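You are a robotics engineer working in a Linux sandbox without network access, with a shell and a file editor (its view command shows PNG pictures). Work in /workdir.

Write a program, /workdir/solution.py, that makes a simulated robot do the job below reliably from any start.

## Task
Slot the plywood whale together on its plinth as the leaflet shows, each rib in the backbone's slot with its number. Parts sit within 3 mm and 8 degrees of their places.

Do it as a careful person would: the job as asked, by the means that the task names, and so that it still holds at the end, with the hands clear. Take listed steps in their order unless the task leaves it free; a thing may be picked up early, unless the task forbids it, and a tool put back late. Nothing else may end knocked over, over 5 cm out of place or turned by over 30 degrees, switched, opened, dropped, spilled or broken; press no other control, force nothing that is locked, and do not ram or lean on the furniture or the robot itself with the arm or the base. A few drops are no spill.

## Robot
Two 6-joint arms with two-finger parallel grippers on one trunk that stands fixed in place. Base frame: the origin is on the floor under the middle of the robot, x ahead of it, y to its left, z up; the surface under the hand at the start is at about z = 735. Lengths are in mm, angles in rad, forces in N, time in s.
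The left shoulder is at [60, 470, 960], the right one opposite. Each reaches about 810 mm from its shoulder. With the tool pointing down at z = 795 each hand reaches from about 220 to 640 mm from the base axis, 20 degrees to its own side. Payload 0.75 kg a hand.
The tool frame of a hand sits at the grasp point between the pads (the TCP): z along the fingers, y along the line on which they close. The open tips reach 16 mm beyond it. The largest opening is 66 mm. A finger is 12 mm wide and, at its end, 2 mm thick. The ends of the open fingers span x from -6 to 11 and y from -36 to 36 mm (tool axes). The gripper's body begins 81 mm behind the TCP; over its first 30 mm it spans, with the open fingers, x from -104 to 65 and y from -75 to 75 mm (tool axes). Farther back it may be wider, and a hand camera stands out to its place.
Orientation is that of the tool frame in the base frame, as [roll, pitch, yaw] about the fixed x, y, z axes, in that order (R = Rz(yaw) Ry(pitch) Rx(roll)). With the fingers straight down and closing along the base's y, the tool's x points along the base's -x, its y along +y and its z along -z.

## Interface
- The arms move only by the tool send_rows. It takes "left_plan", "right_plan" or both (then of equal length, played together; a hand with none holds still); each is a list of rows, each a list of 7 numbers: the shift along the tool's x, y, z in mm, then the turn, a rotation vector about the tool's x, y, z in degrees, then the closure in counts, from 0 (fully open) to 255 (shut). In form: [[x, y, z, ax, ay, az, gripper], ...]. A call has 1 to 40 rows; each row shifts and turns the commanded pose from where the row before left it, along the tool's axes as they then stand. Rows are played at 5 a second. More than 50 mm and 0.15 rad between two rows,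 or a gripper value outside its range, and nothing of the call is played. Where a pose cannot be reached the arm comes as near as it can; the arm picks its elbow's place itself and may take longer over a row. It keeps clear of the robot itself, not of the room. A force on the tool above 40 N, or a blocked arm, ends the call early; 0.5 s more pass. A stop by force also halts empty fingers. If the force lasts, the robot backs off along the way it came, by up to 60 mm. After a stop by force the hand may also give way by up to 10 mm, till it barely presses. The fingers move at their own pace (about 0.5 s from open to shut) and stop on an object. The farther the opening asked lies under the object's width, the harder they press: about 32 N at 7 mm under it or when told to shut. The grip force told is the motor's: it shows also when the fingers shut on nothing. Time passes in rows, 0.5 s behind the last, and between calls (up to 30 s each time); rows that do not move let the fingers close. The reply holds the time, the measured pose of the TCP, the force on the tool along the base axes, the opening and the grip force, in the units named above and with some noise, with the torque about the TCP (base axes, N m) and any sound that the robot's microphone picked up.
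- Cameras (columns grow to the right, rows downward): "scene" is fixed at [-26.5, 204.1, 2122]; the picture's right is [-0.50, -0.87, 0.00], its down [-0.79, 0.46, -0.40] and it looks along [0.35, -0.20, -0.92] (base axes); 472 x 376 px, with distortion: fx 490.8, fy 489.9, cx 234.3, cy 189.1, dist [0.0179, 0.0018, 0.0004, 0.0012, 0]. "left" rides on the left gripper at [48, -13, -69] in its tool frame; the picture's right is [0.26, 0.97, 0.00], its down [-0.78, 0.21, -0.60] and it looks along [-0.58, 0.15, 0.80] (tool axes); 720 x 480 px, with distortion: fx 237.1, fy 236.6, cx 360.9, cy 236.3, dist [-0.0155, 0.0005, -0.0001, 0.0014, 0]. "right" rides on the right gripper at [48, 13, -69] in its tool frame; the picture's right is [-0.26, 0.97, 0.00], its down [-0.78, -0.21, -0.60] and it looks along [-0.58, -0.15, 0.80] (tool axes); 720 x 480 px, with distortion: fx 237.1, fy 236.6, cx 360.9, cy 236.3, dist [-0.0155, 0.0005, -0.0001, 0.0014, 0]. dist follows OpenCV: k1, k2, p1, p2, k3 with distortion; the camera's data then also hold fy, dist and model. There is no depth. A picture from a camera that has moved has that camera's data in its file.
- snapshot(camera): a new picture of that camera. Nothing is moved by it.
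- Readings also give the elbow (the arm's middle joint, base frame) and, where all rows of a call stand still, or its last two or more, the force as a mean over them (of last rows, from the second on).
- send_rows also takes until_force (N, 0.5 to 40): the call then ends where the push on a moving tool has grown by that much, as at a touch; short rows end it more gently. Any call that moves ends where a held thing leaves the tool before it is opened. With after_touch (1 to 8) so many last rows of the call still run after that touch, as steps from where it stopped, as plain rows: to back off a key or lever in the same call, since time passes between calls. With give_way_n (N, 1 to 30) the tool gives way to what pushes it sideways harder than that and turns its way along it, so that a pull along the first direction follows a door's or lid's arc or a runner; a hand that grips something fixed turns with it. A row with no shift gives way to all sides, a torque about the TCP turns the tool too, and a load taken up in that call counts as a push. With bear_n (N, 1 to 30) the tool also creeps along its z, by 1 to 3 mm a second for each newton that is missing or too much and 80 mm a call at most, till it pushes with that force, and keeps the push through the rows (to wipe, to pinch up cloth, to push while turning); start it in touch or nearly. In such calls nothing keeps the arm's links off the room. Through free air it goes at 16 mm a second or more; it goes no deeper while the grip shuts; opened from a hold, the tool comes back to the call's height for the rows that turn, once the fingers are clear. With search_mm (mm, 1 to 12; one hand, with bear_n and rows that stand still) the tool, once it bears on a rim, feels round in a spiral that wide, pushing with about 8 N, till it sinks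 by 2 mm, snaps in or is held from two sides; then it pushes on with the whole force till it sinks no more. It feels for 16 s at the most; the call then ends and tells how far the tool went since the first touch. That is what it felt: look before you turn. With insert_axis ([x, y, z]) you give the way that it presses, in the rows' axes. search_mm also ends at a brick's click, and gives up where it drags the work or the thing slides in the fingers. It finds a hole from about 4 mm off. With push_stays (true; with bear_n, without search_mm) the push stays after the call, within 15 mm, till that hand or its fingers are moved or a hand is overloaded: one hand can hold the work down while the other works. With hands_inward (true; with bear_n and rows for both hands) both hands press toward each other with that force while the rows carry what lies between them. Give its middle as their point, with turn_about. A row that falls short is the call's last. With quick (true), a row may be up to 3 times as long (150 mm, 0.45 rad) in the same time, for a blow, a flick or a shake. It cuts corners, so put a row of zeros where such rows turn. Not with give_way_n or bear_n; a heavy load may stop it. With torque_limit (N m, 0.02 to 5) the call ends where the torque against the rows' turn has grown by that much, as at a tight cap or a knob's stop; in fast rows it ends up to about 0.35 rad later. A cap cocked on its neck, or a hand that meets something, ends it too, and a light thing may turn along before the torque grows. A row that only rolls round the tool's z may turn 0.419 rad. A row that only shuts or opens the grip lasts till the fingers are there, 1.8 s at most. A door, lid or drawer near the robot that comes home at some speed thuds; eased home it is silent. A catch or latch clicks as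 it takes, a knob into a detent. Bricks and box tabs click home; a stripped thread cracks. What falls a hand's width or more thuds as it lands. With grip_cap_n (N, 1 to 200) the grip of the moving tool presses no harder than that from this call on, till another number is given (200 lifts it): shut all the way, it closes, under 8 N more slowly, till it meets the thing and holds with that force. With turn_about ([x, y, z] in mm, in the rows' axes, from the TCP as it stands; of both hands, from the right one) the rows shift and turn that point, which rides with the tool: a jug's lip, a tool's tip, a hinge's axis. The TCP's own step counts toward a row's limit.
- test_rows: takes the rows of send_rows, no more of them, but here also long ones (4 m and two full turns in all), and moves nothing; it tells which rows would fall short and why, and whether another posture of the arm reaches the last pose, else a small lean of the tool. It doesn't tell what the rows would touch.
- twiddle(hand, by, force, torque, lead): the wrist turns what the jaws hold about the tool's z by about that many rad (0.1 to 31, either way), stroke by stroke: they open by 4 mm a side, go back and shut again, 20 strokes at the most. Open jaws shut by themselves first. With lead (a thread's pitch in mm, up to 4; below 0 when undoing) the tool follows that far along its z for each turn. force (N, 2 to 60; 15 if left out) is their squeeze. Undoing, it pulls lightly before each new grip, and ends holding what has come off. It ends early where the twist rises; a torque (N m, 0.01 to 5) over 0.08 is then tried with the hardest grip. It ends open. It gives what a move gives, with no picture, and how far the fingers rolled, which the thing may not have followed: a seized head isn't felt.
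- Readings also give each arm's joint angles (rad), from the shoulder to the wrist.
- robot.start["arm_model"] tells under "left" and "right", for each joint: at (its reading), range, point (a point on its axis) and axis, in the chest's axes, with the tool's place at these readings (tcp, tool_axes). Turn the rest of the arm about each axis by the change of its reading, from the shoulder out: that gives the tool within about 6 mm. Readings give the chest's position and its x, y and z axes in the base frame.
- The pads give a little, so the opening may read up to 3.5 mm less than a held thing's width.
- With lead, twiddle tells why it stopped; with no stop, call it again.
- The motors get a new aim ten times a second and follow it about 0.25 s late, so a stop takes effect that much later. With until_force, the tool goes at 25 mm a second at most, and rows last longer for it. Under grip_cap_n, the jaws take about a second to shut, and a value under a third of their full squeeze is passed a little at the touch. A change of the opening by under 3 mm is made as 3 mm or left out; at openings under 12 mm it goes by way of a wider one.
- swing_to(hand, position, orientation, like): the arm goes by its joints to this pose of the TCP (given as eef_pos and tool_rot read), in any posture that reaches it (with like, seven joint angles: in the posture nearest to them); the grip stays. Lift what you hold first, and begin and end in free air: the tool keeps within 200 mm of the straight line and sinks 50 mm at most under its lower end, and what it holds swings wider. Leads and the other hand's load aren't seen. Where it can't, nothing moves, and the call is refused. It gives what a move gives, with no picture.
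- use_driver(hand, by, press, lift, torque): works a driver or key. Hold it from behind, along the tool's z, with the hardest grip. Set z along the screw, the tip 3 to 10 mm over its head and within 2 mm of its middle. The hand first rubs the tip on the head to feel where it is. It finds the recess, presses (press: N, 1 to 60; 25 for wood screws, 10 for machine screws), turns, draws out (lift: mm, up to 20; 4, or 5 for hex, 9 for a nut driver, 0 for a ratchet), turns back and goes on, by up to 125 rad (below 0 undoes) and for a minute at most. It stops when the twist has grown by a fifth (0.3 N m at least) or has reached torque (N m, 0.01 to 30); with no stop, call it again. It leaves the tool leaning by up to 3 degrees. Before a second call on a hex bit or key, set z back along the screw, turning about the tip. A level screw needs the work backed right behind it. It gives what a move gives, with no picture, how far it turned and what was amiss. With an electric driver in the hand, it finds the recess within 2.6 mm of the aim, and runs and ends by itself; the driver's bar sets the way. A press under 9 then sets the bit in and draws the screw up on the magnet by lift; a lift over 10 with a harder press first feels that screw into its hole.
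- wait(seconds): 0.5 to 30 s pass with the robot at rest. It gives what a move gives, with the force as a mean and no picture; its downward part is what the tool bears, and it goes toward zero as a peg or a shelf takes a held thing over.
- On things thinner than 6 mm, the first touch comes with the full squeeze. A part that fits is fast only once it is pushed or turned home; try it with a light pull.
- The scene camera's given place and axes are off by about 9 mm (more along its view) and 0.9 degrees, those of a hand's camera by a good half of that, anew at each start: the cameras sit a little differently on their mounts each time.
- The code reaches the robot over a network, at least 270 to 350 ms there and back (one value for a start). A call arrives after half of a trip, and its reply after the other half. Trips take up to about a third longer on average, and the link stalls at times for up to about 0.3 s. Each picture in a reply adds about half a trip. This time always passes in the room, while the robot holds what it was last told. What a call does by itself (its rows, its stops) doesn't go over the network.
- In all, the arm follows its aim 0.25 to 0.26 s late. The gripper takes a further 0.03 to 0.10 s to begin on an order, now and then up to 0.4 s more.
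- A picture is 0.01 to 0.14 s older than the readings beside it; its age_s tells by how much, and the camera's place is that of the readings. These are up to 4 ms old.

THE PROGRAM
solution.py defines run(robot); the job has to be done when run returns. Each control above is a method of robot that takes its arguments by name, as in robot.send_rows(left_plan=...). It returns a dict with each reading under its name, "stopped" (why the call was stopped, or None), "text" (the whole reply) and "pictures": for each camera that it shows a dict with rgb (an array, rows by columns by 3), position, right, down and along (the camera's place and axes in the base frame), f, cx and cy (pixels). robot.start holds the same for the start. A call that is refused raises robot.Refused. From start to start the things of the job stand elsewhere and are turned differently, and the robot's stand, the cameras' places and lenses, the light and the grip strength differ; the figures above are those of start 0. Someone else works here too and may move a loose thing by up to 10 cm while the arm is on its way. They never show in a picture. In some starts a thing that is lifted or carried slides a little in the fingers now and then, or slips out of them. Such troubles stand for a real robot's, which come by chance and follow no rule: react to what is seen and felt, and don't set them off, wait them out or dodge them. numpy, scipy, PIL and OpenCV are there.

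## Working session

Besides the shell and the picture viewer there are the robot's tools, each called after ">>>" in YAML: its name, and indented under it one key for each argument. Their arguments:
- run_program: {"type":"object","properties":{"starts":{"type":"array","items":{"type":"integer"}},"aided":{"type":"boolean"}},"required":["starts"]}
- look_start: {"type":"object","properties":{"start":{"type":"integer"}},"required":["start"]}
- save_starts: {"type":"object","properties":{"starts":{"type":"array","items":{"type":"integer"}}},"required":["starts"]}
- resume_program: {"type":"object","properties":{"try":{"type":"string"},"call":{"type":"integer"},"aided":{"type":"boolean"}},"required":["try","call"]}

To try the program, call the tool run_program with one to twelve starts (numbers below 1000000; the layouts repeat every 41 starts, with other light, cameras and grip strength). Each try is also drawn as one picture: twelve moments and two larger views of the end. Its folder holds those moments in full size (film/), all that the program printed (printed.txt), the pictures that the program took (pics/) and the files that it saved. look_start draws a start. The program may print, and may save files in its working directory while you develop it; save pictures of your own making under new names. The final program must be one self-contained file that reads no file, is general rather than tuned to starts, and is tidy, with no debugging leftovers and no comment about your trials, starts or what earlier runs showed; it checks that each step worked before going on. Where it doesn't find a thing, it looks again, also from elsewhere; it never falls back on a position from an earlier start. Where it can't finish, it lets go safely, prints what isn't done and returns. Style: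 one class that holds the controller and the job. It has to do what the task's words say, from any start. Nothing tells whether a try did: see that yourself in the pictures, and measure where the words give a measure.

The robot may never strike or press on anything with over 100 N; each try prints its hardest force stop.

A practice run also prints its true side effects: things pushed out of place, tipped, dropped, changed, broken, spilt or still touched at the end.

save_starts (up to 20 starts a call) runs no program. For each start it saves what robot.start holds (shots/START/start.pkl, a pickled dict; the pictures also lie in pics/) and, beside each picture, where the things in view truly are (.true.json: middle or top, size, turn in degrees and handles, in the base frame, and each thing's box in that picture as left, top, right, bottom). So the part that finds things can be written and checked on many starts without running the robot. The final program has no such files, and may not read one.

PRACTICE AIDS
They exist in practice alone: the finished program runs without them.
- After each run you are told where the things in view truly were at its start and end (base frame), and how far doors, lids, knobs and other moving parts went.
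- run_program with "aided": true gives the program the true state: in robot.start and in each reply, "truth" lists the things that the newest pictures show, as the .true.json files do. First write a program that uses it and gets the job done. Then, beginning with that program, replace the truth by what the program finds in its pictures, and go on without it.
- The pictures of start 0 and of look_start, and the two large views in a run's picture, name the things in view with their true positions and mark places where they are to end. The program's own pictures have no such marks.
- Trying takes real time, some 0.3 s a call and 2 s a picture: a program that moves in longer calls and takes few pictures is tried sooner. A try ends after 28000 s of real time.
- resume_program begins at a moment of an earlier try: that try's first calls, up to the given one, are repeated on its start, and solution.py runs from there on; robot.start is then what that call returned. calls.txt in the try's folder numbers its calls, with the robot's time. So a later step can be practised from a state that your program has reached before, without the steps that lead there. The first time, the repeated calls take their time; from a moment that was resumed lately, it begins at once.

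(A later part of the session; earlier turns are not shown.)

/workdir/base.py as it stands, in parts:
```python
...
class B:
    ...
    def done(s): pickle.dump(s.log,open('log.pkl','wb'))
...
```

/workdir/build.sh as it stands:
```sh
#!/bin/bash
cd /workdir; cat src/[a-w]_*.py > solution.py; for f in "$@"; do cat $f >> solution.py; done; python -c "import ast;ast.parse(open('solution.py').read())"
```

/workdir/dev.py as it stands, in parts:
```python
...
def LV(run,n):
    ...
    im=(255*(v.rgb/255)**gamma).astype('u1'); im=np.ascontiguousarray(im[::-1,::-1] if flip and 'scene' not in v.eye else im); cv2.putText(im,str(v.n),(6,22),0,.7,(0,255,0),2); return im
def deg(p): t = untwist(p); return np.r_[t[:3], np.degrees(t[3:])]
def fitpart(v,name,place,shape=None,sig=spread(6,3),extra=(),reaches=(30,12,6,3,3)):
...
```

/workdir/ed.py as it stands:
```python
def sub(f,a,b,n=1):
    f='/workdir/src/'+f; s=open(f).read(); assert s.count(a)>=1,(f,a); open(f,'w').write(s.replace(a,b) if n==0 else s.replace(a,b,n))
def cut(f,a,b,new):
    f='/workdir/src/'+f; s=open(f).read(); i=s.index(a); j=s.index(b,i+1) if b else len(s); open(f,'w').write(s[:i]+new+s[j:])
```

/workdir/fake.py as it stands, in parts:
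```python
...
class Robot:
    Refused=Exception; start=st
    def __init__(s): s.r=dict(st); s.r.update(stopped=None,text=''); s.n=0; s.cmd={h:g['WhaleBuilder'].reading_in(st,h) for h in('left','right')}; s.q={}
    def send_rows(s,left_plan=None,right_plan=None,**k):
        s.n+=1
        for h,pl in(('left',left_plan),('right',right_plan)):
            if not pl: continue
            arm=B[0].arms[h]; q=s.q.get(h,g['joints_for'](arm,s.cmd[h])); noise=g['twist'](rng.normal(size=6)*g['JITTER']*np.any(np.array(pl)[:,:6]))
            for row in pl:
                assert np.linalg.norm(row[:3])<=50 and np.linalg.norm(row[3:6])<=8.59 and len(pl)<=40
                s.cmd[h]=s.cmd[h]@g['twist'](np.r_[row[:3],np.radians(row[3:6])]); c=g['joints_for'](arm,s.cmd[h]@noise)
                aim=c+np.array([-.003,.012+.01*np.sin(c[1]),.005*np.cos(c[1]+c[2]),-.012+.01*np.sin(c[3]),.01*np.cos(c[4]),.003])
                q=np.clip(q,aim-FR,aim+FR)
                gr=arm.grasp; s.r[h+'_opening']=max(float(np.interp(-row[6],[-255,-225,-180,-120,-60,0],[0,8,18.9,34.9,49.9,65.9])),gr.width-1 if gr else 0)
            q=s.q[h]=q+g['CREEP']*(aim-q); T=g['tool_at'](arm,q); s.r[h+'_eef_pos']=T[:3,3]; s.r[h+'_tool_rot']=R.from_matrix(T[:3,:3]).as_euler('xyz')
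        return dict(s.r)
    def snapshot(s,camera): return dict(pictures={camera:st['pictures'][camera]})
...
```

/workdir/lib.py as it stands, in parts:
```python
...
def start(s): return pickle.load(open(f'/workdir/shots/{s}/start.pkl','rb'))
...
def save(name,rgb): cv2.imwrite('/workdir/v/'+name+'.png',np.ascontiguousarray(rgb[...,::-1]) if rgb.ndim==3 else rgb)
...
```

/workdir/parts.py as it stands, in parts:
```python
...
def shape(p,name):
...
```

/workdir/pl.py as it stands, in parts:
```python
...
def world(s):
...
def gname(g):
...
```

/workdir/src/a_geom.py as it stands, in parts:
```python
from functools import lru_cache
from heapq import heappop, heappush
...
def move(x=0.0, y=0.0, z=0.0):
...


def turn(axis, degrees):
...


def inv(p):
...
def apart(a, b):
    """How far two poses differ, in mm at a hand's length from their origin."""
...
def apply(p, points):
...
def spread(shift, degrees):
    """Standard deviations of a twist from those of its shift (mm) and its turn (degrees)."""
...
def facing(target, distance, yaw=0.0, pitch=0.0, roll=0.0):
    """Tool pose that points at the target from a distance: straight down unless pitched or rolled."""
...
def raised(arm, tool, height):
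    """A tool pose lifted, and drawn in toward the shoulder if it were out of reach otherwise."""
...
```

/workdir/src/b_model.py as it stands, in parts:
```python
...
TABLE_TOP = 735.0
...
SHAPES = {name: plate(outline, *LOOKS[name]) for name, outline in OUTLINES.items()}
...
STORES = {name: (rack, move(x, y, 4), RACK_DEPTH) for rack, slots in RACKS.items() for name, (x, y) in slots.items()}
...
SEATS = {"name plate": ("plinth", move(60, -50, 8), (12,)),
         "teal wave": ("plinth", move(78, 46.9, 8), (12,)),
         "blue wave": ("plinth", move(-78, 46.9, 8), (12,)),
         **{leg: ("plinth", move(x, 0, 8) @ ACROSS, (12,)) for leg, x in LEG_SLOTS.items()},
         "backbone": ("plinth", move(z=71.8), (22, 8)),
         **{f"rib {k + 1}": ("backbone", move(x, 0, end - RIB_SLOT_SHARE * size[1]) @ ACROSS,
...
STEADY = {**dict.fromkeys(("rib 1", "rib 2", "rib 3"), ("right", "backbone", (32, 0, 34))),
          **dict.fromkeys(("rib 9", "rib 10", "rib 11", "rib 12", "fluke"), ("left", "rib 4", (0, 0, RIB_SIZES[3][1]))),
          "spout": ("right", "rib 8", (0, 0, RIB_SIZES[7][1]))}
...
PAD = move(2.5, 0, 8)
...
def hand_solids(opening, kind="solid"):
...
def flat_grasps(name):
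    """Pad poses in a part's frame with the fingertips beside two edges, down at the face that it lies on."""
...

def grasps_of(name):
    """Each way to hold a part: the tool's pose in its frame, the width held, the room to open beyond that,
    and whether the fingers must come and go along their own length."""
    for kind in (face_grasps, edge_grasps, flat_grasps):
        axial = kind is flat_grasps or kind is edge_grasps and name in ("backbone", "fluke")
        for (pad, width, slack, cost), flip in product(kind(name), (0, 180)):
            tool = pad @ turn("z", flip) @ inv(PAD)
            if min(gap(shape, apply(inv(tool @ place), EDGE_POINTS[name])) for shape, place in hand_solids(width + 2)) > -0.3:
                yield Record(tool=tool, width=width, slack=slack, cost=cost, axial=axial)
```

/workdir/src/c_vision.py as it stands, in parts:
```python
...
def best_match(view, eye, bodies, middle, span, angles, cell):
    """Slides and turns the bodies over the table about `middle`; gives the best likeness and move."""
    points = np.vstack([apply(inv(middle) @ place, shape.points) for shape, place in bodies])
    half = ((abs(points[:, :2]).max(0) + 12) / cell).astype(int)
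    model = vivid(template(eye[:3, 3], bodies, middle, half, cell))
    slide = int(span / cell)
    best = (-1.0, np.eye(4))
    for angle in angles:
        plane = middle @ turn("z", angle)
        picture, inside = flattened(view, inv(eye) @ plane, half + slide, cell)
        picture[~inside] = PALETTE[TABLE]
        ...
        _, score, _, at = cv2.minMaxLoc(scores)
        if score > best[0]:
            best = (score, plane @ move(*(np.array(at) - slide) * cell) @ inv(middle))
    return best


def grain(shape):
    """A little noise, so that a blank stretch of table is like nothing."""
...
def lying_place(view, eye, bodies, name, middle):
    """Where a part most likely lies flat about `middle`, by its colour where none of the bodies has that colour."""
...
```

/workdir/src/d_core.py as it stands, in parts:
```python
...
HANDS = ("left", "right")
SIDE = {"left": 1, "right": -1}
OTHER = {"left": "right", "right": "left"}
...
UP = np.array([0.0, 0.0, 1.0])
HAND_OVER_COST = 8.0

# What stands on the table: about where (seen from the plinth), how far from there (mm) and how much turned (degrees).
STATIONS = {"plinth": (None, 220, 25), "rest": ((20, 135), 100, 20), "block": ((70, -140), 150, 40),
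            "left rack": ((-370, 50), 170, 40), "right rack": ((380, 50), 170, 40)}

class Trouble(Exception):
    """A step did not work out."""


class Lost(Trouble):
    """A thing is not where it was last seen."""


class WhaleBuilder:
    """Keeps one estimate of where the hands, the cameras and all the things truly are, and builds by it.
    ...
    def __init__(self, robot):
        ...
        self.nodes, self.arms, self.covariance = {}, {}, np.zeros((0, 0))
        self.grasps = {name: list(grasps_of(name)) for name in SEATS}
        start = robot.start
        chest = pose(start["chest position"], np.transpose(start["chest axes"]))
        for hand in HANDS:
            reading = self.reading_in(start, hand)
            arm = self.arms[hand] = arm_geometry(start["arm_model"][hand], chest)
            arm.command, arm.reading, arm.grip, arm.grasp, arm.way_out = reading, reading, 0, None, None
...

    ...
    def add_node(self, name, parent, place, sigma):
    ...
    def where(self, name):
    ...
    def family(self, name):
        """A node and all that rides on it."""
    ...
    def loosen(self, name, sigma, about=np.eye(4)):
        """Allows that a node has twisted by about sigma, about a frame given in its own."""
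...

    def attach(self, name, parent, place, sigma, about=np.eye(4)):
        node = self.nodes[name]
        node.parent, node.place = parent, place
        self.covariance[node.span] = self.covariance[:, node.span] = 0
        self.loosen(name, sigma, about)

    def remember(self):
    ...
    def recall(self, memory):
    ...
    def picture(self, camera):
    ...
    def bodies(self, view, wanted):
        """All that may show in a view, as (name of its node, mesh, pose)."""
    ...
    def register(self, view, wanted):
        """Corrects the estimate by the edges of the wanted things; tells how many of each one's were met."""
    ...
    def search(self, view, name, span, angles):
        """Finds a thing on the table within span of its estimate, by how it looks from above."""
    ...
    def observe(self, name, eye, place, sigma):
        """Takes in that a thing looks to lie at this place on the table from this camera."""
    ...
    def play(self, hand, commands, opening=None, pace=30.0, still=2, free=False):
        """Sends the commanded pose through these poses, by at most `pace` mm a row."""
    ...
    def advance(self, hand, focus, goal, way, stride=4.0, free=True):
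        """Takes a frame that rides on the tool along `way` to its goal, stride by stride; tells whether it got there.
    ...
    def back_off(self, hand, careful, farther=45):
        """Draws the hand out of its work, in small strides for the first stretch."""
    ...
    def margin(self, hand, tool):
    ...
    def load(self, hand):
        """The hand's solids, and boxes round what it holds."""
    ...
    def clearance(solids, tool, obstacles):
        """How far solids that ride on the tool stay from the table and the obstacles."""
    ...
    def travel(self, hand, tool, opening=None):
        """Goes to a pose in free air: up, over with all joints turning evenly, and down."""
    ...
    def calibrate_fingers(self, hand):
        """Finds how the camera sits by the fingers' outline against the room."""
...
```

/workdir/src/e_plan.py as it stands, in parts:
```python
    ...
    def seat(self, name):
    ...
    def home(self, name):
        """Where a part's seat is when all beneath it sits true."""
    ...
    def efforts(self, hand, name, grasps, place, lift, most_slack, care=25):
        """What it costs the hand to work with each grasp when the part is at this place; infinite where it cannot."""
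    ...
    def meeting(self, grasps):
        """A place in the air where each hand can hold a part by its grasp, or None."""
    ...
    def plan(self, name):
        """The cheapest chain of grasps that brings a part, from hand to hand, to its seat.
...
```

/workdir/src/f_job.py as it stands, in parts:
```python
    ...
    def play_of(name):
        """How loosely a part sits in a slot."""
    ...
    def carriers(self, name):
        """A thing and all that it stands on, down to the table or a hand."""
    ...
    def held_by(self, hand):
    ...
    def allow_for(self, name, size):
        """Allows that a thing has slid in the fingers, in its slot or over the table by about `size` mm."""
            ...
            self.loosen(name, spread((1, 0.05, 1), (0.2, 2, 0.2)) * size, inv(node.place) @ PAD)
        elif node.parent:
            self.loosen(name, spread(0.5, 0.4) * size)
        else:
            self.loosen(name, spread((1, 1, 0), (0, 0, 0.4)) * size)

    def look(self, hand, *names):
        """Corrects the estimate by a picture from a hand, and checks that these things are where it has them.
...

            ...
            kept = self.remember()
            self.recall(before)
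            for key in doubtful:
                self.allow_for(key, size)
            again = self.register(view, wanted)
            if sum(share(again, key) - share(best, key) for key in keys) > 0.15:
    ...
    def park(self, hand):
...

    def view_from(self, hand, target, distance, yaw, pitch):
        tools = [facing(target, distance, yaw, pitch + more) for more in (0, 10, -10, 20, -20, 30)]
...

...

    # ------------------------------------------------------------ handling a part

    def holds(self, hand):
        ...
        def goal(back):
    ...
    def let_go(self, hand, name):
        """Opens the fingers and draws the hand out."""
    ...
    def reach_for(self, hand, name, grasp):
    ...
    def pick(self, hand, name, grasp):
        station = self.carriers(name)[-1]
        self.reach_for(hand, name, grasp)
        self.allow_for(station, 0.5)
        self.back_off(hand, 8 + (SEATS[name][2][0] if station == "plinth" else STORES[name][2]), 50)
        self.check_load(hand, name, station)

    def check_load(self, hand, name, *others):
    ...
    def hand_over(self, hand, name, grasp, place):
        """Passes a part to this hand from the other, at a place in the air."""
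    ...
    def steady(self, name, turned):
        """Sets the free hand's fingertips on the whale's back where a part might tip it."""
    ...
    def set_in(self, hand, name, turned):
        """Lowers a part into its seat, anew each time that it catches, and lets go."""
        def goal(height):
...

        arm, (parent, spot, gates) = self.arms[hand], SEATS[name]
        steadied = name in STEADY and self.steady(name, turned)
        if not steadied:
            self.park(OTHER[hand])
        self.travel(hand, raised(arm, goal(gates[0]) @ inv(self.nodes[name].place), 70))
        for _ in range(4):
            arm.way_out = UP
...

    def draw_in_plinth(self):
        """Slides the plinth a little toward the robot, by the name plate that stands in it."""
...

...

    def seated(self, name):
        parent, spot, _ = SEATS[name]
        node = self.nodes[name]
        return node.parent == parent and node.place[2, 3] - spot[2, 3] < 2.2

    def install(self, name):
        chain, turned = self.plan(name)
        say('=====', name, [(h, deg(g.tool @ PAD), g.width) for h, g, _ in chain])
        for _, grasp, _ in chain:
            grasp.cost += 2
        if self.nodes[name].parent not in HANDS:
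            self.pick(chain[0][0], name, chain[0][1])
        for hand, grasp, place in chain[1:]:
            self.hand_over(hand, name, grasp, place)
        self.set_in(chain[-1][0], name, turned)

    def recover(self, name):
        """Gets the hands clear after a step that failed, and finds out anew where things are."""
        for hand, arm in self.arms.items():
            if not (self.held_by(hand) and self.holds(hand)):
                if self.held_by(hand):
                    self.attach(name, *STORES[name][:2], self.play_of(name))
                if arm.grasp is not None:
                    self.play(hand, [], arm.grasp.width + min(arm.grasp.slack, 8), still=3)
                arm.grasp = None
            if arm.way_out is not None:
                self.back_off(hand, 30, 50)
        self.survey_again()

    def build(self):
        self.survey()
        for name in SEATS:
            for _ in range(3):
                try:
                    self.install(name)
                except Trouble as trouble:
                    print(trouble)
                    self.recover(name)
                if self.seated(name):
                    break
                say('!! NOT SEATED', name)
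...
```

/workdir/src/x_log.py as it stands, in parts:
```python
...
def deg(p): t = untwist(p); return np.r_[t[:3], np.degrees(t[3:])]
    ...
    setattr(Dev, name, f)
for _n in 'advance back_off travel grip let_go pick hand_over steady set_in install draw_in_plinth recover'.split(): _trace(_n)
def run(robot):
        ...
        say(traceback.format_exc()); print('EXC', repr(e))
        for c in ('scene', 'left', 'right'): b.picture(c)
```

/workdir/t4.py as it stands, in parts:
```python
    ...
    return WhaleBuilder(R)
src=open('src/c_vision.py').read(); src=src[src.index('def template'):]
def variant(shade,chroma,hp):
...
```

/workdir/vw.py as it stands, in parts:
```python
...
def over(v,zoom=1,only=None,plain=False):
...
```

```bash
cd /workdir && export OMP_NUM_THREADS=1 && cp -r src old/src_028 && python - <<'E'
from ed import *
sub('a_geom.py',"from functools import lru_cache","from collections import Counter\nfrom functools import lru_cache")
# ---- grasps: flat ones only for a part that lies
sub('b_model.py','''def grasps_of(name):
    """Each way to hold a part: the tool's pose in its frame, the width held, the room to open beyond that,
    and whether the fingers must come and go along their own length."""
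    for kind in (face_grasps, edge_grasps, flat_grasps):''','''def grasps_of(name, *kinds):
    """Each way to hold a part: the tool's pose in its frame, the width held, the room to open beyond that,
    and whether the fingers must come and go along their own length."""
    for kind in kinds:''')
sub('d_core.py','''        self.grasps = {name: list(grasps_of(name)) for name in SEATS}
''','''        self.grasps = {name: list(grasps_of(name, face_grasps, edge_grasps)) for name in SEATS}
        self.flat_grasps = {name: list(grasps_of(name, flat_grasps)) for name in SEATS}
        self.missing = set()
''')
sub('e_plan.py','''        else:
            for hand in HANDS:
                for k, cost in enumerate(self.efforts(hand, name, grasps, self.where(name), 25, 16)):''','''        else:
            grasps = grasps if holder else grasps + self.flat_grasps[name]
            for hand in HANDS:
                for k, cost in enumerate(self.efforts(hand, name, grasps, self.where(name), 25, 16)):''')
sub('d_core.py','''class Lost(Trouble):
    """A thing is not where it was last seen."""


''','')
sub('d_core.py','HAND_OVER_COST = 8.0\n','HAND_OVER_COST = 8.0\nMOST_ATTEMPTS = 6\n')
sub('d_core.py','''

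class Trouble(Exception):''','''
# Places on the table, for looking for a part and for putting one down.
TABLE_SPOTS = sorted(product((300, 440, 580), range(-560, 561, 160)), key=lambda spot: abs(spot[1]) + spot[0])


class Trouble(Exception):''')
sub('f_job.py','''        elif node.parent:
            self.loosen(name, spread(0.5, 0.4) * size)
        else:
            self.loosen(name, spread((1, 1, 0), (0, 0, 0.4)) * size)
''','''        elif name in STATIONS:
            self.loosen(name, spread((1, 1, 0), (0, 0, 0.4)) * size)
        else:
            self.loosen(name, spread(0.5, 0.4 if node.parent else 1) * size, move(*SHAPES[name].points.mean(0)))
''')
sub('f_job.py','''                self.recall(before)
                raise Lost(f"the {key} is not where it was")
        return best
''','''                self.recall(before)
                self.missing.add(key)
                raise Trouble(f"the {key} is not where it was")
''')
cut('f_job.py','    def view_from(','    # ------------------------------------------------------------ handling a part','''    def view_from(self, hand, target, distance, yaw, pitch, back=0):
        """Points a hand at a target, or from `back` mm nearer to the robot past it; leans it more where it must."""
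        tools = [facing(target, distance, SIDE[hand] * yaw, pitch + more) @ move(back) for more in (0, 10, -10, 20, 30, 45)]
        self.park(OTHER[hand])
        self.travel(hand, max(tools, key=lambda tool: min(self.margin(hand, tool), 1)), None if self.held_by(hand) else 66)

    def locate(self, name, hand=None):
        """Finds a thing on the table from above it, anywhere within a hand's length of its estimate."""
        for distance, yaw, pitch in ((240, 0, 0), (210, -35, 15), (290, -15, 20)):
            middle = apply(self.where(name), SHAPES[name].points.mean(0))
            hand = hand or HANDS[int(middle[1] < 0)]
            self.view_from(hand, middle, distance, yaw, pitch, 60)
            view, before = self.picture(hand), self.remember()
            score, place = self.search(view, name, 90, np.arange(-15, 16, 5))
            say('locate', name, round(score, 2), deg(inv(self.where(name)) @ place))
            if apart(self.where(name), place) > 10:
                self.allow_for(name, 15)
            self.observe(name, view.eye, place, spread(5, 2.5))
            hits = self.register(view, self.family(name)).hit
            if hits.sum() > max(15, 0.55 * len(hits)):
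                self.missing.discard(name)
                return
            self.recall(before)
        self.missing.add(name)
        raise Trouble(f"the {name} is not to be found")

    def survey(self):
        """Finds the plinth, the racks and the rest of the kit from above, and then from near by."""
        for hand in HANDS:
            self.calibrate_fingers(hand)
            self.park(hand)
        view = self.picture("scene")
        for name, (guess, span, angle) in STATIONS.items():
            place = self.where("plinth") @ move(*guess) if guess else move(460, 20, TABLE_TOP) @ turn("z", -90)
            self.attach(name, None, place, spread((span, span, 0), (0, 0, angle)))
            for part, (store, spot, _) in STORES.items():
                if store == name:
                    self.attach(part, name, spot, self.play_of(part))
            score, place = self.search(view, name, span, np.arange(-angle, angle + 1, 5))
            self.observe(name, view.eye, place, spread(4, 2))
            say('found', name, round(score, 2), deg(place))
        self.attach("leaflet", None, self.where("rest") @ move(0, 28), np.zeros(6))
        for hand in HANDS:
            self.locate("plinth", hand)
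            for distance, yaw, pitch in ((170, -30, 20), (130, -60, 15), (130, -90, 30), (130, 0, 30)):
                self.view_from(hand, apply(self.where("plinth"), (-SIDE[hand] * 70, 0, 20)), distance, yaw, pitch)
                self.look(hand, "plinth")
            self.locate(hand + " rack")
        self.locate("rest")
        self.locate("block")
        self.attach("leaflet", None, self.where("rest") @ move(0, 28), np.zeros(6))

    def survey_again(self):
        """Looks from above whether anything on the table has been moved, and finds it anew if so."""
        for hand in HANDS:
            self.park(hand)
        view = self.picture("scene")
        names = [name for name in STATIONS if name == "plinth" or len(self.family(name)) > 1]
        for name in names:
            score, place = self.search(view, name, 130, np.arange(-45, 46, 5))
            say('found again', name, round(score, 2), deg(inv(self.where(name)) @ place))
            if score > 0.5 and apart(self.where(name), place) > 15:
                self.attach(name, None, place, spread((100, 100, 0), (0, 0, 20)))
                self.observe(name, view.eye, place, spread(4, 2))
                self.missing.add(name)
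            else:
                self.allow_for(name, 3)
        for name in names:
            if name in self.missing:
                self.locate(name)

    def recognise(self, view, name, spot):
        """Tries where a part may be in a view: as estimated, in its store, in its seat or lying about a spot."""
        node, before, middle = self.nodes[name], self.remember(), move(*SHAPES[name].points.mean(0))
        others = [(shape, place) for other, shape, place in self.bodies(view, []) if other != name]
        guesses = [(node.parent, node.place, spread(2, 3)), (*STORES[name][:2], spread(1.5, 2)),
                   (*SEATS[name][:2], spread((1, 1, 3), 2))]
        for height in (0, 18):
            place = lying_place(view, self.where(view.eye), others, name, move(*spot, TABLE_TOP + height))
            guesses += [(None, place, spread(3, 3)), (None, place, spread(6, 12))]
        best = (0, before)
        for parent, place, sigma in guesses:
            self.attach(name, parent, place, sigma, middle)
            hits = self.register(view, [name]).hit
            say('  guess', parent, hits.sum(), len(hits), deg(self.where(name)))
            best = max(best, (hits.sum() - 0.6 * len(hits) - 5, self.remember()), key=lambda entry: entry[0])
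            self.recall(before)
        self.recall(best[1])
        return best[0] > 0

    def find_part(self, name):
        """Looks for a part where it was last, then at its store and its seat, and then all over the table."""
        last, store = self.where(name)[:2, 3], (self.where(STORES[name][0]) @ STORES[name][1])[:2, 3]
        views = [(last, 0), (last, -60), (store, 0), (self.seat(name)[:2, 3], -30)]
        views += [(spot, 0) for spot in sorted(TABLE_SPOTS, key=lambda spot: np.linalg.norm(spot - last))[:16]]
        for spot, yaw in views:
            hand = HANDS[int(spot[1] < 0)]
            self.view_from(hand, (*spot, TABLE_TOP + 60), 150, yaw, 10, 30)
            if self.recognise(self.picture(hand), name, spot):
                self.missing.discard(name)
                return
        raise Trouble(f"the {name} is not to be found")

''')
sub('d_core.py','''    def attach(self, name, parent, place, sigma, about=np.eye(4)):
        node = self.nodes[name]
''','''    def attach(self, name, parent, place, sigma, about=np.eye(4)):
        if name not in self.nodes:
            self.add_node(name, parent, place, np.zeros(6))
        node = self.nodes[name]
''')
sub('c_vision.py',"    return best\n\n\ndef grain","    return best\n\n\ndef grain")
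s=open('src/c_vision.py').read()
assert s.rstrip().endswith('return best')
open('src/c_vision.py','w').write(s.rstrip()+'[1]\n')
sub('f_job.py','''        station = self.carriers(name)[-1]
        self.reach_for(hand, name, grasp)
        self.allow_for(station, 0.5)
        self.back_off(hand, 8 + (SEATS[name][2][0] if station == "plinth" else STORES[name][2]), 50)
        self.check_load(hand, name, station)
''','''        below = self.carriers(name)[1:]
        self.reach_for(hand, name, grasp)
        for thing in below:
            self.allow_for(thing, 0.5)
        self.back_off(hand, 8 + (SEATS[name][2][0] if "plinth" in below else STORES[name][2]), 50)
        self.check_load(hand, name, *below)
''')
cut('f_job.py','    def draw_in_plinth(','    def draw_in_plinth(','') if 0 else None
sub('f_job.py','''    def draw_in_plinth(self):''','''    def put_down(self, hand):
        """Sets what a hand holds down on the freest place of the table."""
        arm, name, solids, obstacles = self.arms[hand], self.held_by(hand)[0], self.load(hand), self.obstacles(hand)
        corners = np.vstack([apply(place, shape.points) for shape, place in solids])
        tools = [facing((x, y, TABLE_TOP + 2), corners[:, 2].max(), yaw) for x, y in TABLE_SPOTS for yaw in (0, -90, 90)]
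        tool = max(tools, key=lambda tool: min(self.margin(hand, tool),
                                               self.clearance(solids, move(z=20) @ tool, obstacles)))
        self.travel(hand, raised(arm, tool, 60))
        arm.way_out = UP
        self.advance(hand, PAD, tool @ PAD, -UP, 8, False)
        self.attach(name, None, self.where(name), spread(5, 10))
        self.missing.add(name)
        self.let_go(hand, name)

    def draw_in_plinth(self):''')
cut('f_job.py','    def seated(',None,'''    def seated(self, name):
        parent, spot, _ = SEATS[name]
        node = self.nodes[name]
        return name not in self.missing and node.parent == parent and node.place[2, 3] - spot[2, 3] < 2.2

    def install(self, name):
        """Brings a part to its seat, from wherever it is."""
        for hand in HANDS:
            if self.held_by(hand) and name not in self.held_by(hand):
                self.put_down(hand)
        if name in self.missing:
            self.find_part(name)
        if self.seated(name):
            return
        chain, turned = self.plan(name)
        say('=====', name, [(h, deg(g.tool @ PAD), g.width) for h, g, _ in chain])
        for _, grasp, _ in chain:
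            grasp.cost += 2
        if self.nodes[name].parent not in HANDS:
            self.pick(chain[0][0], name, chain[0][1])
        for hand, grasp, place in chain[1:]:
            self.hand_over(hand, name, grasp, place)
        self.set_in(chain[-1][0], name, turned)
        if name == "name plate" and self.seated(name) and self.where("plinth")[0, 3] > 480:
            self.draw_in_plinth()

    def inspect(self):
        """Looks the whole whale over from both sides."""
        for hand in HANDS:
            for x, yaw in ((60, -20), (170, -50)):
                self.view_from(hand, apply(self.where("plinth"), (-SIDE[hand] * x, 0, 90)), 130, yaw, 30)
                self.look(hand, *SEATS)
            self.park(hand)
        for name in SEATS:
            say('   final', name, min((deg(inv(self.home(name) @ turn("z", t)) @ self.where(name)) for t in (0, 180)), key=lambda d: abs(d[3:]).max()))

    def clear_hands(self):
        """Gets the hands out of their work after a step that failed; each keeps what it still holds."""
        for hand, arm in self.arms.items():
            if self.held_by(hand) and not self.holds(hand):
                name = self.held_by(hand)[0]
                self.attach(name, None, move(*self.where(name)[:2, 3], TABLE_TOP + 3) @ turn("x", 90), spread(5, 10))
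                self.missing.add(name)
            if arm.grasp is not None and not self.held_by(hand):
                grasp, arm.grasp = arm.grasp, None
                self.play(hand, [], grasp.width + min(grasp.slack, 8), still=3)
            if arm.way_out is not None:
                self.back_off(hand, 30, 50)

    def undone(self):
        return [name for name in SEATS if name not in self.nodes or not self.seated(name)]

    def build(self):
        """Takes the steps in their order; after one that fails it clears the hands, looks anew and goes on."""
        attempts, surveyed, failed = Counter(), False, False
        while True:
            name = next(iter(self.undone()), None)
            attempts[name] += 1
            if attempts[name] > MOST_ATTEMPTS + (name == next(iter(SEATS))):
                return
            try:
                if failed:
                    self.clear_hands()
                    if surveyed:
                        self.survey_again()
                failed = False
                if not surveyed:
                    self.survey()
                    surveyed = True
                elif name:
                    self.install(name)
                else:
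                    self.inspect()
                    if not self.undone():
                        return
            except Trouble as trouble:
                print(f"Trying again: {trouble}")
                failed = True
                if surveyed and name and self.nodes[name].parent not in HANDS:
                    self.missing.add(name)

    def finish(self):
        """Leaves the hands empty and clear, and tells what is not done."""
        for hand in HANDS:
            try:
                self.clear_hands()
                if self.held_by(hand):
                    self.put_down(hand)
                self.park(hand)
            except Trouble as trouble:
                print(f"The {hand} hand is not clear: {trouble}")
        print(f"Not in place: {', '.join(self.undone())}." if self.undone() else "The whale is built.")


def run(robot):
    builder = WhaleBuilder(robot)
    try:
        builder.build()
    finally:
        builder.finish()
''')
sub('x_log.py',"draw_in_plinth recover'","draw_in_plinth clear_hands survey_again locate find_part put_down inspect'")
sub('x_log.py',"""        for c in ('scene', 'left', 'right'): b.picture(c)""","""        for c in ('scene', 'left', 'right'): b.picture(c)
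    b.finish()""")
E
./build.sh src/x_log.py && grep -n "Lost" src/*; cat > t.py <<'E'
from dev import *
import time
def say(*a): print(*a)
class R: pass
def restore(run,n):
    v=LV(run,n); r=R(); r.start=start(int(run.split('start')[1])); b=WhaleBuilder(r)
    return v,b
if __name__=='__main__':
    run=sys.argv[1]; name=sys.argv[2]; spot=tuple(map(float,sys.argv[3].split(',')))
    for n in map(int,sys.argv[4:]):
        v,b=restore(run,n)
        if not hasattr(v,'before'): print(n,'no before'); continue
        b.recall(v.before[0]); b.arms=v.before[1]; t=time.time()
        print(n,v.eye,b.where(v.eye)[:3,3], b.recognise(v,name,spot), deg(b.where(name)), round(time.time()-t,1))
        v.where={k:b.where(k) for k in b.nodes}
        from vw import over
        save(f'r{n}',over(v))
E
python t.py 027_start12 'rib 7' 690,-340 174 175 176 2>&1 | tail -40
```

```text
Traceback (most recent call last):
  File "/workdir/t.py", line 14, in <module>
    print(n,v.eye,b.where(v.eye)[:3,3], b.recognise(v,name,spot), deg(b.where(name)), round(time.time()-t,1))
                                        ~~~~~~~~~~~^^^^^^^^^^^^^
  File "<string>", line 1476, in recognise
NameError: name 'say' is not defined
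```

```bash
cd /workdir && export OMP_NUM_THREADS=1 && sed -i 's/^def deg(p)/def say(*a): print(*a)\ndef deg(p)/' dev.py && python t.py 027_start12 'rib 7' 690,-340 174 175 176 2>&1 | tail -40
```

```text
  guess right rack 23 89 [ 657.98 -345.47  738.31    1.48    0.41  -82.92]
  guess right rack 18 87 [ 657.7  -345.15  738.81    1.36   -0.09  -83.8 ]
  guess backbone 0 0 [512.83  57.46 790.79  -0.22  -0.02  -4.77]
  guess None 0 0 [ 704.36 -318.62  738.     89.56  -10.44  -10.44]
  guess None 0 0 [ 704.36 -318.62  738.     89.56  -10.44  -10.44]
  guess None 87 95 [ 663.43 -350.21  755.54   75.92   57.78   58.19]
  guess None 87 94 [ 663.06 -350.24  755.6    76.02   57.82   58.26]
174 right camera [ 590.3  -341.11  942.77] True [ 663.06 -350.24  755.6    76.02   57.82   58.26] 0.3
175 no before
  guess right rack 17 109 [ 654.38 -346.39  738.29   -0.93    0.89  -85.7 ]
  guess right rack 18 109 [ 657.74 -346.23  739.29    0.12   -0.29  -83.57]
  guess backbone 0 0 [512.83  57.46 790.79  -0.22  -0.02  -4.77]
  guess None 0 0 [ 712.67 -320.74  738.     88.59  -18.67  -18.67]
  guess None 0 0 [ 712.67 -320.74  738.     88.59  -18.67  -18.67]
  guess None 94 103 [ 662.78 -350.34  755.29   76.17   57.65   58.25]
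  guess None 94 102 [ 662.77 -350.3   755.13   76.2    57.64   58.36]
176 right camera [ 576.91 -341.84  927.16] True [ 662.77 -350.3   755.13   76.2    57.64   58.36] 0.3
```

View /workdir/v/r176.png

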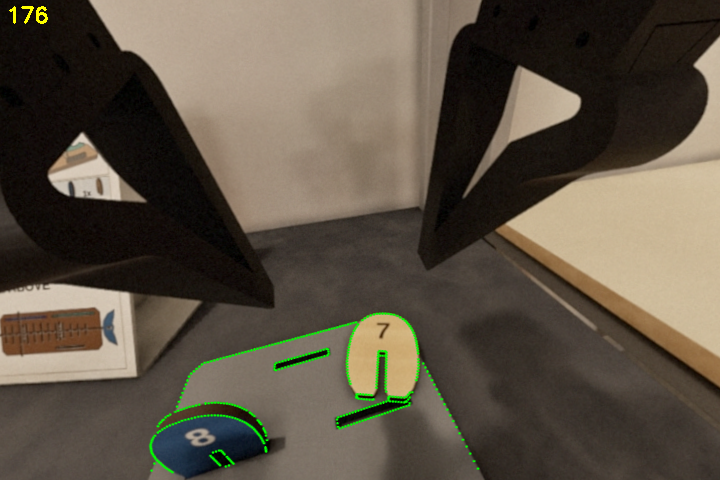

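```bash
cd /workdir && export OMP_NUM_THREADS=1 && python t.py 027_start8 'fluke' 230,-60 261 262 263 264 265 2>&1 | grep -v guess; sed -i 's/self.missing.add(key)/self.missing.add(key)/' src/f_job.py; cat > t2.py <<'E'
from pl import *
import time
rng=np.random.default_rng(int(sys.argv[1]))
for s in (0,5):
    b=world(s)
    for name in SEATS:
        if rng.random()<.45:
            keep=b.remember()
            xy=b.where(name)[:2,3]*(f:=rng.uniform(.3,.6))+(1-f)*b.seat(name)[:2,3]
            xy[1]=np.sign(xy[1])*230; xy[0]=rng.uniform(330,560)
            c=SHAPES[name].points.mean(0)
            b.attach(name,None,move(*xy,738)@turn('z',rng.uniform(0,360))@turn('x',90)@move(*-c),np.zeros(6)); t=time.time()
            try:
                chain,_=b.plan(name); print(s,name,xy.round(),'>'.join(h[0]+gname(g) for h,g,_ in chain),round(b.plan_cost),round(time.time()-t),flush=True)
            except Trouble as e: print(s,name,xy.round(),'!!!',e)
            b.recall(keep)
        b.nodes[name].parent=SEATS[name][0]; b.nodes[name].place=SEATS[name][1]
E
(timeout 500 python t2.py 1 > /tmp/p1.txt 2>&1 & timeout 500 python t2.py 2 > /tmp/p2.txt 2>&1; wait); cat /tmp/p1.txt /tmp/p2.txt
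```

```text
261 right camera [ 250.77 -100.44  830.16] True [226.48 -59.48 754.67  67.29  71.56  72.6 ] 0.6
262 no before
263 right camera [298.01 -93.51 909.72] True [241.68 -57.63 743.38  63.48  71.02  71.34] 0.9
264 right camera [279.95 -97.44 850.76] True [239.87 -57.31 741.62  68.22  71.21  72.04] 0.7
265 right camera [269.84 -93.57 836.87] True [240.58 -56.97 742.57  67.75  70.87  72.05] 0.6
0 blue wave [402. 230.] lE-90@-23,13>rF30@49,25 30 3
0 hind leg [ 336. -230.] rE-55@0,80 20 2
0 rib 1 [400. 230.] lE-55@0,36 19 2
0 rib 2 [377. 230.] lE-125@0,30>rF-45@-14,58>lF30@10,62 39 9
0 rib 4 [556. 230.] lE-125@0,34>rF-30@-12,70 30 2
0 rib 7 [ 553. -230.] !!! no hand can bring the rib 7 to its seat
0 rib 8 [ 509. -230.] rE-90@0,31>lF45@13,53 30 2
0 rib 10 [ 436. -230.] !!! no hand can bring the rib 10 to its seat
0 spout [447. 230.] lE-70@0,33 17 1
5 teal wave [ 487. -230.] rE-90@0,18>lF-45@-50,25 31 2
5 blue wave [374. 230.] lE-90@23,13>rF-30@0,22>lF45@48,23 38 23
5 rib 2 [479. 230.] !!! no hand can bring the rib 2 to its seat
5 rib 4 [477. 230.] !!! no hand can bring the rib 4 to its seat
5 rib 6 [536. 230.] lE-55@0,41>rF-135@-21,25>lF-15@-5,67 47 4
5 rib 8 [ 541. -230.] !!! no hand can bring the rib 8 to its seat
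5 rib 11 [ 379. -230.] rE-90@0,22>lF-30@-8,34>rF45@14,34 42 8
5 rib 12 [ 368. -230.] rE-70@0,22 20 1
5 fluke [ 371. -230.] rE-90@0,-1>lF-15@-31,10>rE90@0,-1 35 3
5 spout [427. 230.] !!! no hand can bring the spout to its seat
0 name plate [ 517. -230.] rE-90@-2,17>lF-30@-33,26 29 1
0 front leg [393. 230.] lE-90@0,45>rF-30@-10,69 26 2
0 backbone [ 484. -230.] rE-90@-16,17>lF-15@-68,24 25 2
0 rib 4 [410. 230.] lE-55@0,43>rF-135@-23,26>lF-15@-6,72 45 5
0 rib 7 [ 438. -230.] !!! no hand can bring the rib 7 to its seat
0 rib 8 [ 376. -230.] !!! no hand can bring the rib 8 to its seat
0 rib 12 [ 466. -230.] !!! no hand can bring the rib 12 to its seat
0 fluke [ 471. -230.] rE-90@4,-1>lF-15@-31,10>rE90@0,-1 38 2
5 teal wave [ 380. -230.] rE-90@23,13>lF-45@-50,25 31 2
5 blue wave [435. 230.] lE-90@-23,13>rF30@0,22>lF-45@-48,23 38 17
5 hind leg [ 466. -230.] rE-70@0,78 23 1
5 backbone [370. 230.] rE-90@-116,17>lF0@-64,25 30 2
5 rib 2 [522. 230.] !!! no hand can bring the rib 2 to its seat
5 fluke [ 458. -230.] rE-90@0,-1>lF-15@-31,10>rE90@0,-1 35 2
5 spout [510. 230.] !!! no hand can bring the spout to its seat
```

```bash
cd /workdir && export OMP_NUM_THREADS=1 && cat > t3.py <<'E'
from pl import *
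name=sys.argv[1]; b=world(0)
for n in SEATS:
    if n==name: break
    b.nodes[n].parent=SEATS[n][0]; b.nodes[n].place=SEATS[n][1]
c=SHAPES[name].points.mean(0); F=b.flat_grasps[name]; print(len(F),len(b.grasps[name]))
for yaw in range(0,360,30):
    b.attach(name,None,move(450,-230,738)@turn('z',yaw)@turn('x',90)@move(*-c),np.zeros(6))
    out=[]
    for hand in HANDS:
        ob=b.obstacles(hand,[name,OTHER[hand]])
        for k,g in enumerate(F):
            tool=b.where(name)@g.tool
            if tool[2,2]>-.2: continue
            r=min(b.margin(hand,move(z=z)@tool) for z in (0,25))
            if r>-5: out.append(f"{hand[0]}{k}{gname(g).split('@')[0]}:{r:.0f}/{b.clearance(hand_solids(g.width+g.slack),tool@move(z=-2.5),ob):.1f}")
    print(yaw,' '.join(out))
for k,g in enumerate(F):
    ok=[gname(h) for h in b.grasps[name] if b.meeting({'right':g,'left':h}) is not None]
    print(k,gname(g),len(ok),ok[:12])
E
python t3.py 'rib 7' | cut -c1-260
```

```text
20 270
0 r10E-90:47/-20.5 r11E-90:48/-20.5 r12E-70:35/-16.2 r13E-70:35/-14.3 r14E-110:33/-21.0 r15E-110:34/-21.0 r16E-55:40/1.1 r17E-55:40/-0.2 r18E-125:18/-20.8 r19E-125:19/-20.9
30 r10E-90:47/-20.5 r11E-90:47/-20.4 r12E-70:44/-16.5 r13E-70:44/-16.4 r14E-110:43/-20.9 r15E-110:43/-20.9 r16E-55:36/-3.0 r17E-55:36/-19.6 r18E-125:34/-21.0 r19E-125:35/-20.9
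60 r10E-90:48/-20.5 r11E-90:47/-19.1 r12E-70:36/-16.2 r13E-70:34/-14.7 r14E-110:38/-20.6 r15E-110:38/-20.6 r16E-55:21/2.6 r17E-55:20/-9.3 r18E-125:45/-19.3 r19E-125:45/-19.3
90 r10E-90:41/-20.8 r11E-90:47/-19.3 r12E-70:26/-17.3 r13E-70:27/-16.7 r14E-110:12/-11.5 r15E-110:13/-14.6 r16E-55:7/-1.4 r17E-55:5/-7.6 r18E-125:10/-16.1 r19E-125:9/-13.2
120 r11E-90:47/-20.8 r13E-70:24/-14.9 r15E-110:-2/-10.7 r17E-55:-3/-4.0
150 r10E-90:35/-20.5 r11E-90:47/-20.5 r12E-70:22/-19.2 r13E-70:26/-17.4 r14E-110:9/-12.0 r15E-110:10/-13.9 r16E-55:6/-20.2 r17E-55:4/-20.2 r18E-125:6/-2.9 r19E-125:6/-3.3
180 r10E-90:48/-20.5 r11E-90:47/-20.5 r12E-70:35/-21.0 r13E-70:34/-21.0 r14E-110:35/-14.3 r15E-110:35/-16.1 r16E-55:20/-21.0 r17E-55:18/-20.9 r18E-125:41/1.3 r19E-125:41/-0.1
210 r10E-90:47/-19.5 r11E-90:47/-20.5 r12E-70:43/-20.8 r13E-70:43/-20.9 r14E-110:44/-14.3 r15E-110:44/-15.6 r16E-55:35/-21.0 r17E-55:34/-21.0 r18E-125:35/-18.7 r19E-125:36/-5.1
240 r10E-90:47/-17.3 r11E-90:48/-20.4 r12E-70:38/-20.7 r13E-70:38/-20.7 r14E-110:34/-12.3 r15E-110:35/-15.3 r16E-55:44/-19.8 r17E-55:44/-19.8 r18E-125:19/-9.0 r19E-125:21/2.6
270 r10E-90:47/-16.9 r11E-90:41/-20.5 r12E-70:13/-16.1 r13E-70:12/-13.3 r14E-110:26/-14.6 r15E-110:26/-16.4 r16E-55:9/-14.6 r17E-55:10/-17.2 r18E-125:4/-9.8 r19E-125:6/-1.0
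300 r10E-90:46/-20.8 r12E-70:-1/-10.0 r14E-110:23/-14.9 r18E-125:-4/-3.4
330 r10E-90:47/-20.5 r11E-90:35/-20.5 r12E-70:11/-13.3 r13E-70:10/-9.9 r14E-110:26/-17.3 r15E-110:22/-17.5 r16E-55:6/-4.8 r17E-55:6/-5.0 r18E-125:2/-18.8 r19E-125:5/-18.8
0 E90@0,34 108 ['F0@0,63', 'F0@0,63', 'F0@0,67', 'F0@0,67', 'F0@0,70', 'F0@0,70', 'F-15@-5,62', 'F-15@-5,62', 'F-15@-6,66', 'F-15@-6,66', 'F-15@-6,69', 'F-15@-6,69']
1 E90@0,34 117 ['F0@0,63', 'F0@0,63', 'F0@0,67', 'F0@0,67', 'F0@0,70', 'F0@0,70', 'F-15@-5,62', 'F-15@-5,62', 'F-15@-6,66', 'F-15@-6,66', 'F-15@-6,69', 'F-15@-6,69']
2 E110@0,31 122 ['F0@0,63', 'F0@0,63', 'F0@0,67', 'F0@0,67', 'F0@0,70', 'F0@0,70', 'F-15@-5,62', 'F-15@-5,62', 'F-15@-6,66', 'F-15@-6,66', 'F-15@-6,69', 'F-15@-6,69']
3 E110@0,31 98 ['F0@0,63', 'F0@0,63', 'F0@0,67', 'F0@0,67', 'F0@0,70', 'F0@0,70', 'F-15@-5,62', 'F-15@-5,62', 'F-15@-6,66', 'F-15@-6,66', 'F-15@-6,69', 'F-15@-6,69']
4 E70@0,36 39 ['F-135@-21,22', 'F135@21,22', 'F135@24,19', 'F-160@-12,8', 'F-160@-12,8', 'F-160@-13,5', 'F-160@-13,5', 'F-160@-15,2', 'F-160@-15,2', 'F160@12,8', 'F160@12,8', 'F160@13,5']
5 E70@0,36 102 ['F0@0,63', 'F0@0,63', 'F0@0,67', 'F0@0,67', 'F0@0,70', 'F0@0,70', 'F-15@-5,62', 'F-15@-5,62', 'F-15@-6,66', 'F-15@-6,66', 'F-15@-6,69', 'F-15@-6,69']
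6 E125@0,29 102 ['F0@0,63', 'F0@0,63', 'F0@0,67', 'F0@0,67', 'F0@0,70', 'F0@0,70', 'F-15@-5,62', 'F-15@-5,62', 'F-15@-6,66', 'F-15@-6,66', 'F-15@-6,69', 'F-15@-6,69']
7 E125@0,29 102 ['F0@0,63', 'F0@0,63', 'F0@0,67', 'F0@0,67', 'F0@0,70', 'F0@0,70', 'F-15@-5,62', 'F-15@-5,62', 'F-15@-6,66', 'F-15@-6,66', 'F-15@-6,69', 'F-15@-6,69']
8 E55@0,39 46 ['F-135@-19,24', 'F-135@-21,22', 'F-135@-21,22', 'F-135@-24,19', 'F-135@-24,19', 'F135@19,24', 'F135@21,22', 'F135@21,22', 'F135@24,19', 'F135@24,19', 'F-160@-12,8', 'F-160@-12,8']
9 E55@0,39 44 ['F-135@-19,24', 'F-135@-21,22', 'F-135@-21,22', 'F-135@-24,19', 'F135@19,24', 'F135@21,22', 'F135@21,22', 'F135@24,19', 'F-160@-12,8', 'F-160@-12,8', 'F-160@-13,5', 'F-160@-13,5']
10 E-90@0,34 117 ['F0@0,63', 'F0@0,63', 'F0@0,67', 'F0@0,67', 'F0@0,70', 'F0@0,70', 'F-15@-5,62', 'F-15@-5,62', 'F-15@-6,66', 'F-15@-6,66', 'F-15@-6,69', 'F-15@-6,69']
11 E-90@0,34 108 ['F0@0,63', 'F0@0,63', 'F0@0,67', 'F0@0,67', 'F0@0,70', 'F0@0,70', 'F-15@-5,62', 'F-15@-5,62', 'F-15@-6,66', 'F-15@-6,66', 'F-15@-6,69', 'F-15@-6,69']
12 E-70@0,36 102 ['F0@0,63', 'F0@0,63', 'F0@0,67', 'F0@0,67', 'F0@0,70', 'F0@0,70', 'F-15@-5,62', 'F-15@-5,62', 'F-15@-6,66', 'F-15@-6,66', 'F-15@-6,69', 'F-15@-6,69']
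13 E-70@0,36 39 ['F-135@-21,22', 'F-135@-24,19', 'F135@21,22', 'F-160@-12,8', 'F-160@-12,8', 'F-160@-13,5', 'F-160@-13,5', 'F-160@-15,2', 'F-160@-15,2', 'F160@12,8', 'F160@12,8', 'F160@13,5']
14 E-110@0,31 98 ['F0@0,63', 'F0@0,63', 'F0@0,67', 'F0@0,67', 'F0@0,70', 'F0@0,70', 'F-15@-5,62', 'F-15@-5,62', 'F-15@-6,66', 'F-15@-6,66', 'F-15@-6,69', 'F-15@-6,69']
15 E-110@0,31 122 ['F0@0,63', 'F0@0,63', 'F0@0,67', 'F0@0,67', 'F0@0,70', 'F0@0,70', 'F-15@-5,62', 'F-15@-5,62', 'F-15@-6,66', 'F-15@-6,66', 'F-15@-6,69', 'F-15@-6,69']
16 E-55@0,39 44 ['F-135@-19,24', 'F-135@-21,22', 'F-135@-21,22', 'F-135@-24,19', 'F135@19,24', 'F135@21,22', 'F135@21,22', 'F135@24,19', 'F-160@-12,8', 'F-160@-12,8', 'F-160@-13,5', 'F-160@-13,5']
17 E-55@0,39 46 ['F-135@-19,24', 'F-135@-21,22', 'F-135@-21,22', 'F-135@-24,19', 'F-135@-24,19', 'F135@19,24', 'F135@21,22', 'F135@21,22', 'F135@24,19', 'F135@24,19', 'F-160@-12,8', 'F-160@-12,8']
18 E-125@0,29 102 ['F0@0,63', 'F0@0,63', 'F0@0,67', 'F0@0,67', 'F0@0,70', 'F0@0,70', 'F-15@-5,62', 'F-15@-5,62', 'F-15@-6,66', 'F-15@-6,66', 'F-15@-6,69', 'F-15@-6,69']
19 E-125@0,29 102 ['F0@0,63', 'F0@0,63', 'F0@0,67', 'F0@0,67', 'F0@0,70', 'F0@0,70', 'F-15@-5,62', 'F-15@-5,62', 'F-15@-6,66', 'F-15@-6,66', 'F-15@-6,69', 'F-15@-6,69']
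```

```bash
cd /workdir && export OMP_NUM_THREADS=1 && sed -i 's/Refused=Exception/Refused=ZeroDivisionError/' fake.py && ./build.sh src/x_log.py && (timeout 560 python fake.py 0 > /tmp/p1.txt 2>&1 & timeout 560 python fake.py 17 > /tmp/p2.txt 2>&1; wait); tail -8 /tmp/p1.txt /tmp/p2.txt | cut -c1-200
```

```text
tail: option used in invalid context -- 8
```

```bash
cd /workdir && cut -c1-200 /tmp/p1.txt | tail -n 8; cut -c1-200 /tmp/p2.txt | tail -n 8
```

```text
Trying again: the right hand finds no free way
Trying again: the right hand finds no free way
Trying again: the right hand finds no free way
Trying again: the right hand finds no free way
Trying again: the right hand finds no free way
Trying again: the right hand finds no free way
Not in place: fluke, spout.
calls 1172 looks [253]
/tmp/fk17 1225 417 lat rms [0.56 0.46] z mean/sd 0.46 0.98 rot rms [0.25 0.28 0.17] max [0.64 0.83 0.66]
The whale is built.
calls 1488 looks [324]
```

```bash
cd /workdir && grep -n -B8 -m1 '!!' /tmp/fk0/log.txt | sed -E 's/ +/ /g' | cut -c1-220; grep -n '===== fluke' /tmp/fk0/log.txt | cut -c1-250
```

```text
1758-l t 0.0 at [408. 49.6 899.5] lag [ -4 7 -6 -15 10 0] sag [ -4 18 0 -20 5 5] F [-0.2, 0.2, 0.2] op 0.0 ['']
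1759- > advance left 4
1760-l t 0.0 at [408.8 49.4 895.1] lag [ -5 9 -9 -17 10 0] sag [ -4 18 0 -20 5 5] F [-0.2, 0.2, 0.2] op 0.0 ['']
1761-l t 0.0 at [408.6 49.3 894.7] lag [ -4 5 -3 -21 7 1] sag [ -4 18 0 -20 5 5] F [-0.2, 0.2, 0.2] op 0.0 ['']
1762-l t 0.0 at [408.9 49.2 890.4] lag [ -5 7 -11 -17 10 -1] sag [ -4 18 0 -20 5 5] F [-0.2, 0.2, 0.2] op 0.0 ['']
1763-l t 0.0 at [408.4 49.9 885. ] lag [ -4 9 -4 -19 8 3] sag [ -4 18 0 -20 5 5] F [-0.2, 0.2, 0.2] op 0.0 ['']
1764- steady miss [ 0.94 0.27 1.42 -0.4 0.71 0.1 ]
1765- > travel right
1766:!! TROUBLE in travel Trouble the right hand finds no free way
1716:===== fluke [('right', array([  0. ,  -2.5,  -1.6, -90. ,  -0. ,  -0. ]), np.float64(35.4))]
1779:===== fluke [('right', array([  0.06,  -3.12,  -1.6 , -90.  ,  -0.11,   0.11]), np.float64(35.4))]
1813:===== fluke [('right', array([  0.06,  -3.12,  -1.6 , -90.  ,  -0.11,   0.11]), np.float64(35.4))]
1844:===== fluke [('right', array([  0.06,  -3.12,  -1.6 , -90.  ,  -0.11,   0.11]), np.float64(35.4))]
1876:===== fluke [('right', array([  0.06,  -3.12,  -1.6 , -90.  ,  -0.11,   0.11]), np.float64(35.4))]
1909:===== fluke [('right', array([  0.06,  -3.12,  -1.6 , -90.  ,  -0.11,   0.11]), np.float64(35.4))]
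```

```bash
cd /workdir && export OMP_NUM_THREADS=1 && python - <<'E'
from ed import *
sub('f_job.py','''        steadied = name in STEADY and self.steady(name, turned)
        if not steadied:
            self.park(OTHER[hand])
        self.travel(hand, raised(arm, goal(gates[0]) @ inv(self.nodes[name].place), 70))
''','''        self.park(OTHER[hand])
        self.travel(hand, raised(arm, goal(gates[0]) @ inv(self.nodes[name].place), 70))
        steadied = name in STEADY and self.steady(name, turned)
''')
E
./build.sh src/x_log.py; for s in 0 8 13 15; do (timeout 560 python fake.py $s > /tmp/f$s.txt 2>&1) & done; wait; for s in 0 8 13 15; do cut -c1-200 /tmp/f$s.txt | tail -n 5; done
```

```text
/tmp/fk0 959 407 lat rms [0.51 0.49] z mean/sd 0.13 0.88 rot rms [0.24 0.39 0.11] max [0.73 1.18 0.47]
The whale is built.
calls 1151 looks [267]
/tmp/fk8 965 412 lat rms [0.49 0.52] z mean/sd 0.01 0.79 rot rms [0.29 0.36 0.12] max [1.01 1.04 0.39]
The whale is built.
calls 1161 looks [267]
/tmp/fk13 971 416 lat rms [0.51 0.46] z mean/sd 0.24 1.04 rot rms [0.25 0.29 0.17] max [0.83 0.86 0.78]
The whale is built.
calls 1170 looks [267]
/tmp/fk15 961 413 lat rms [0.49 0.48] z mean/sd 0.22 0.93 rot rms [0.27 0.32 0.12] max [0.9  1.06 0.42]
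The whale is built.
calls 1153 looks [267]
```

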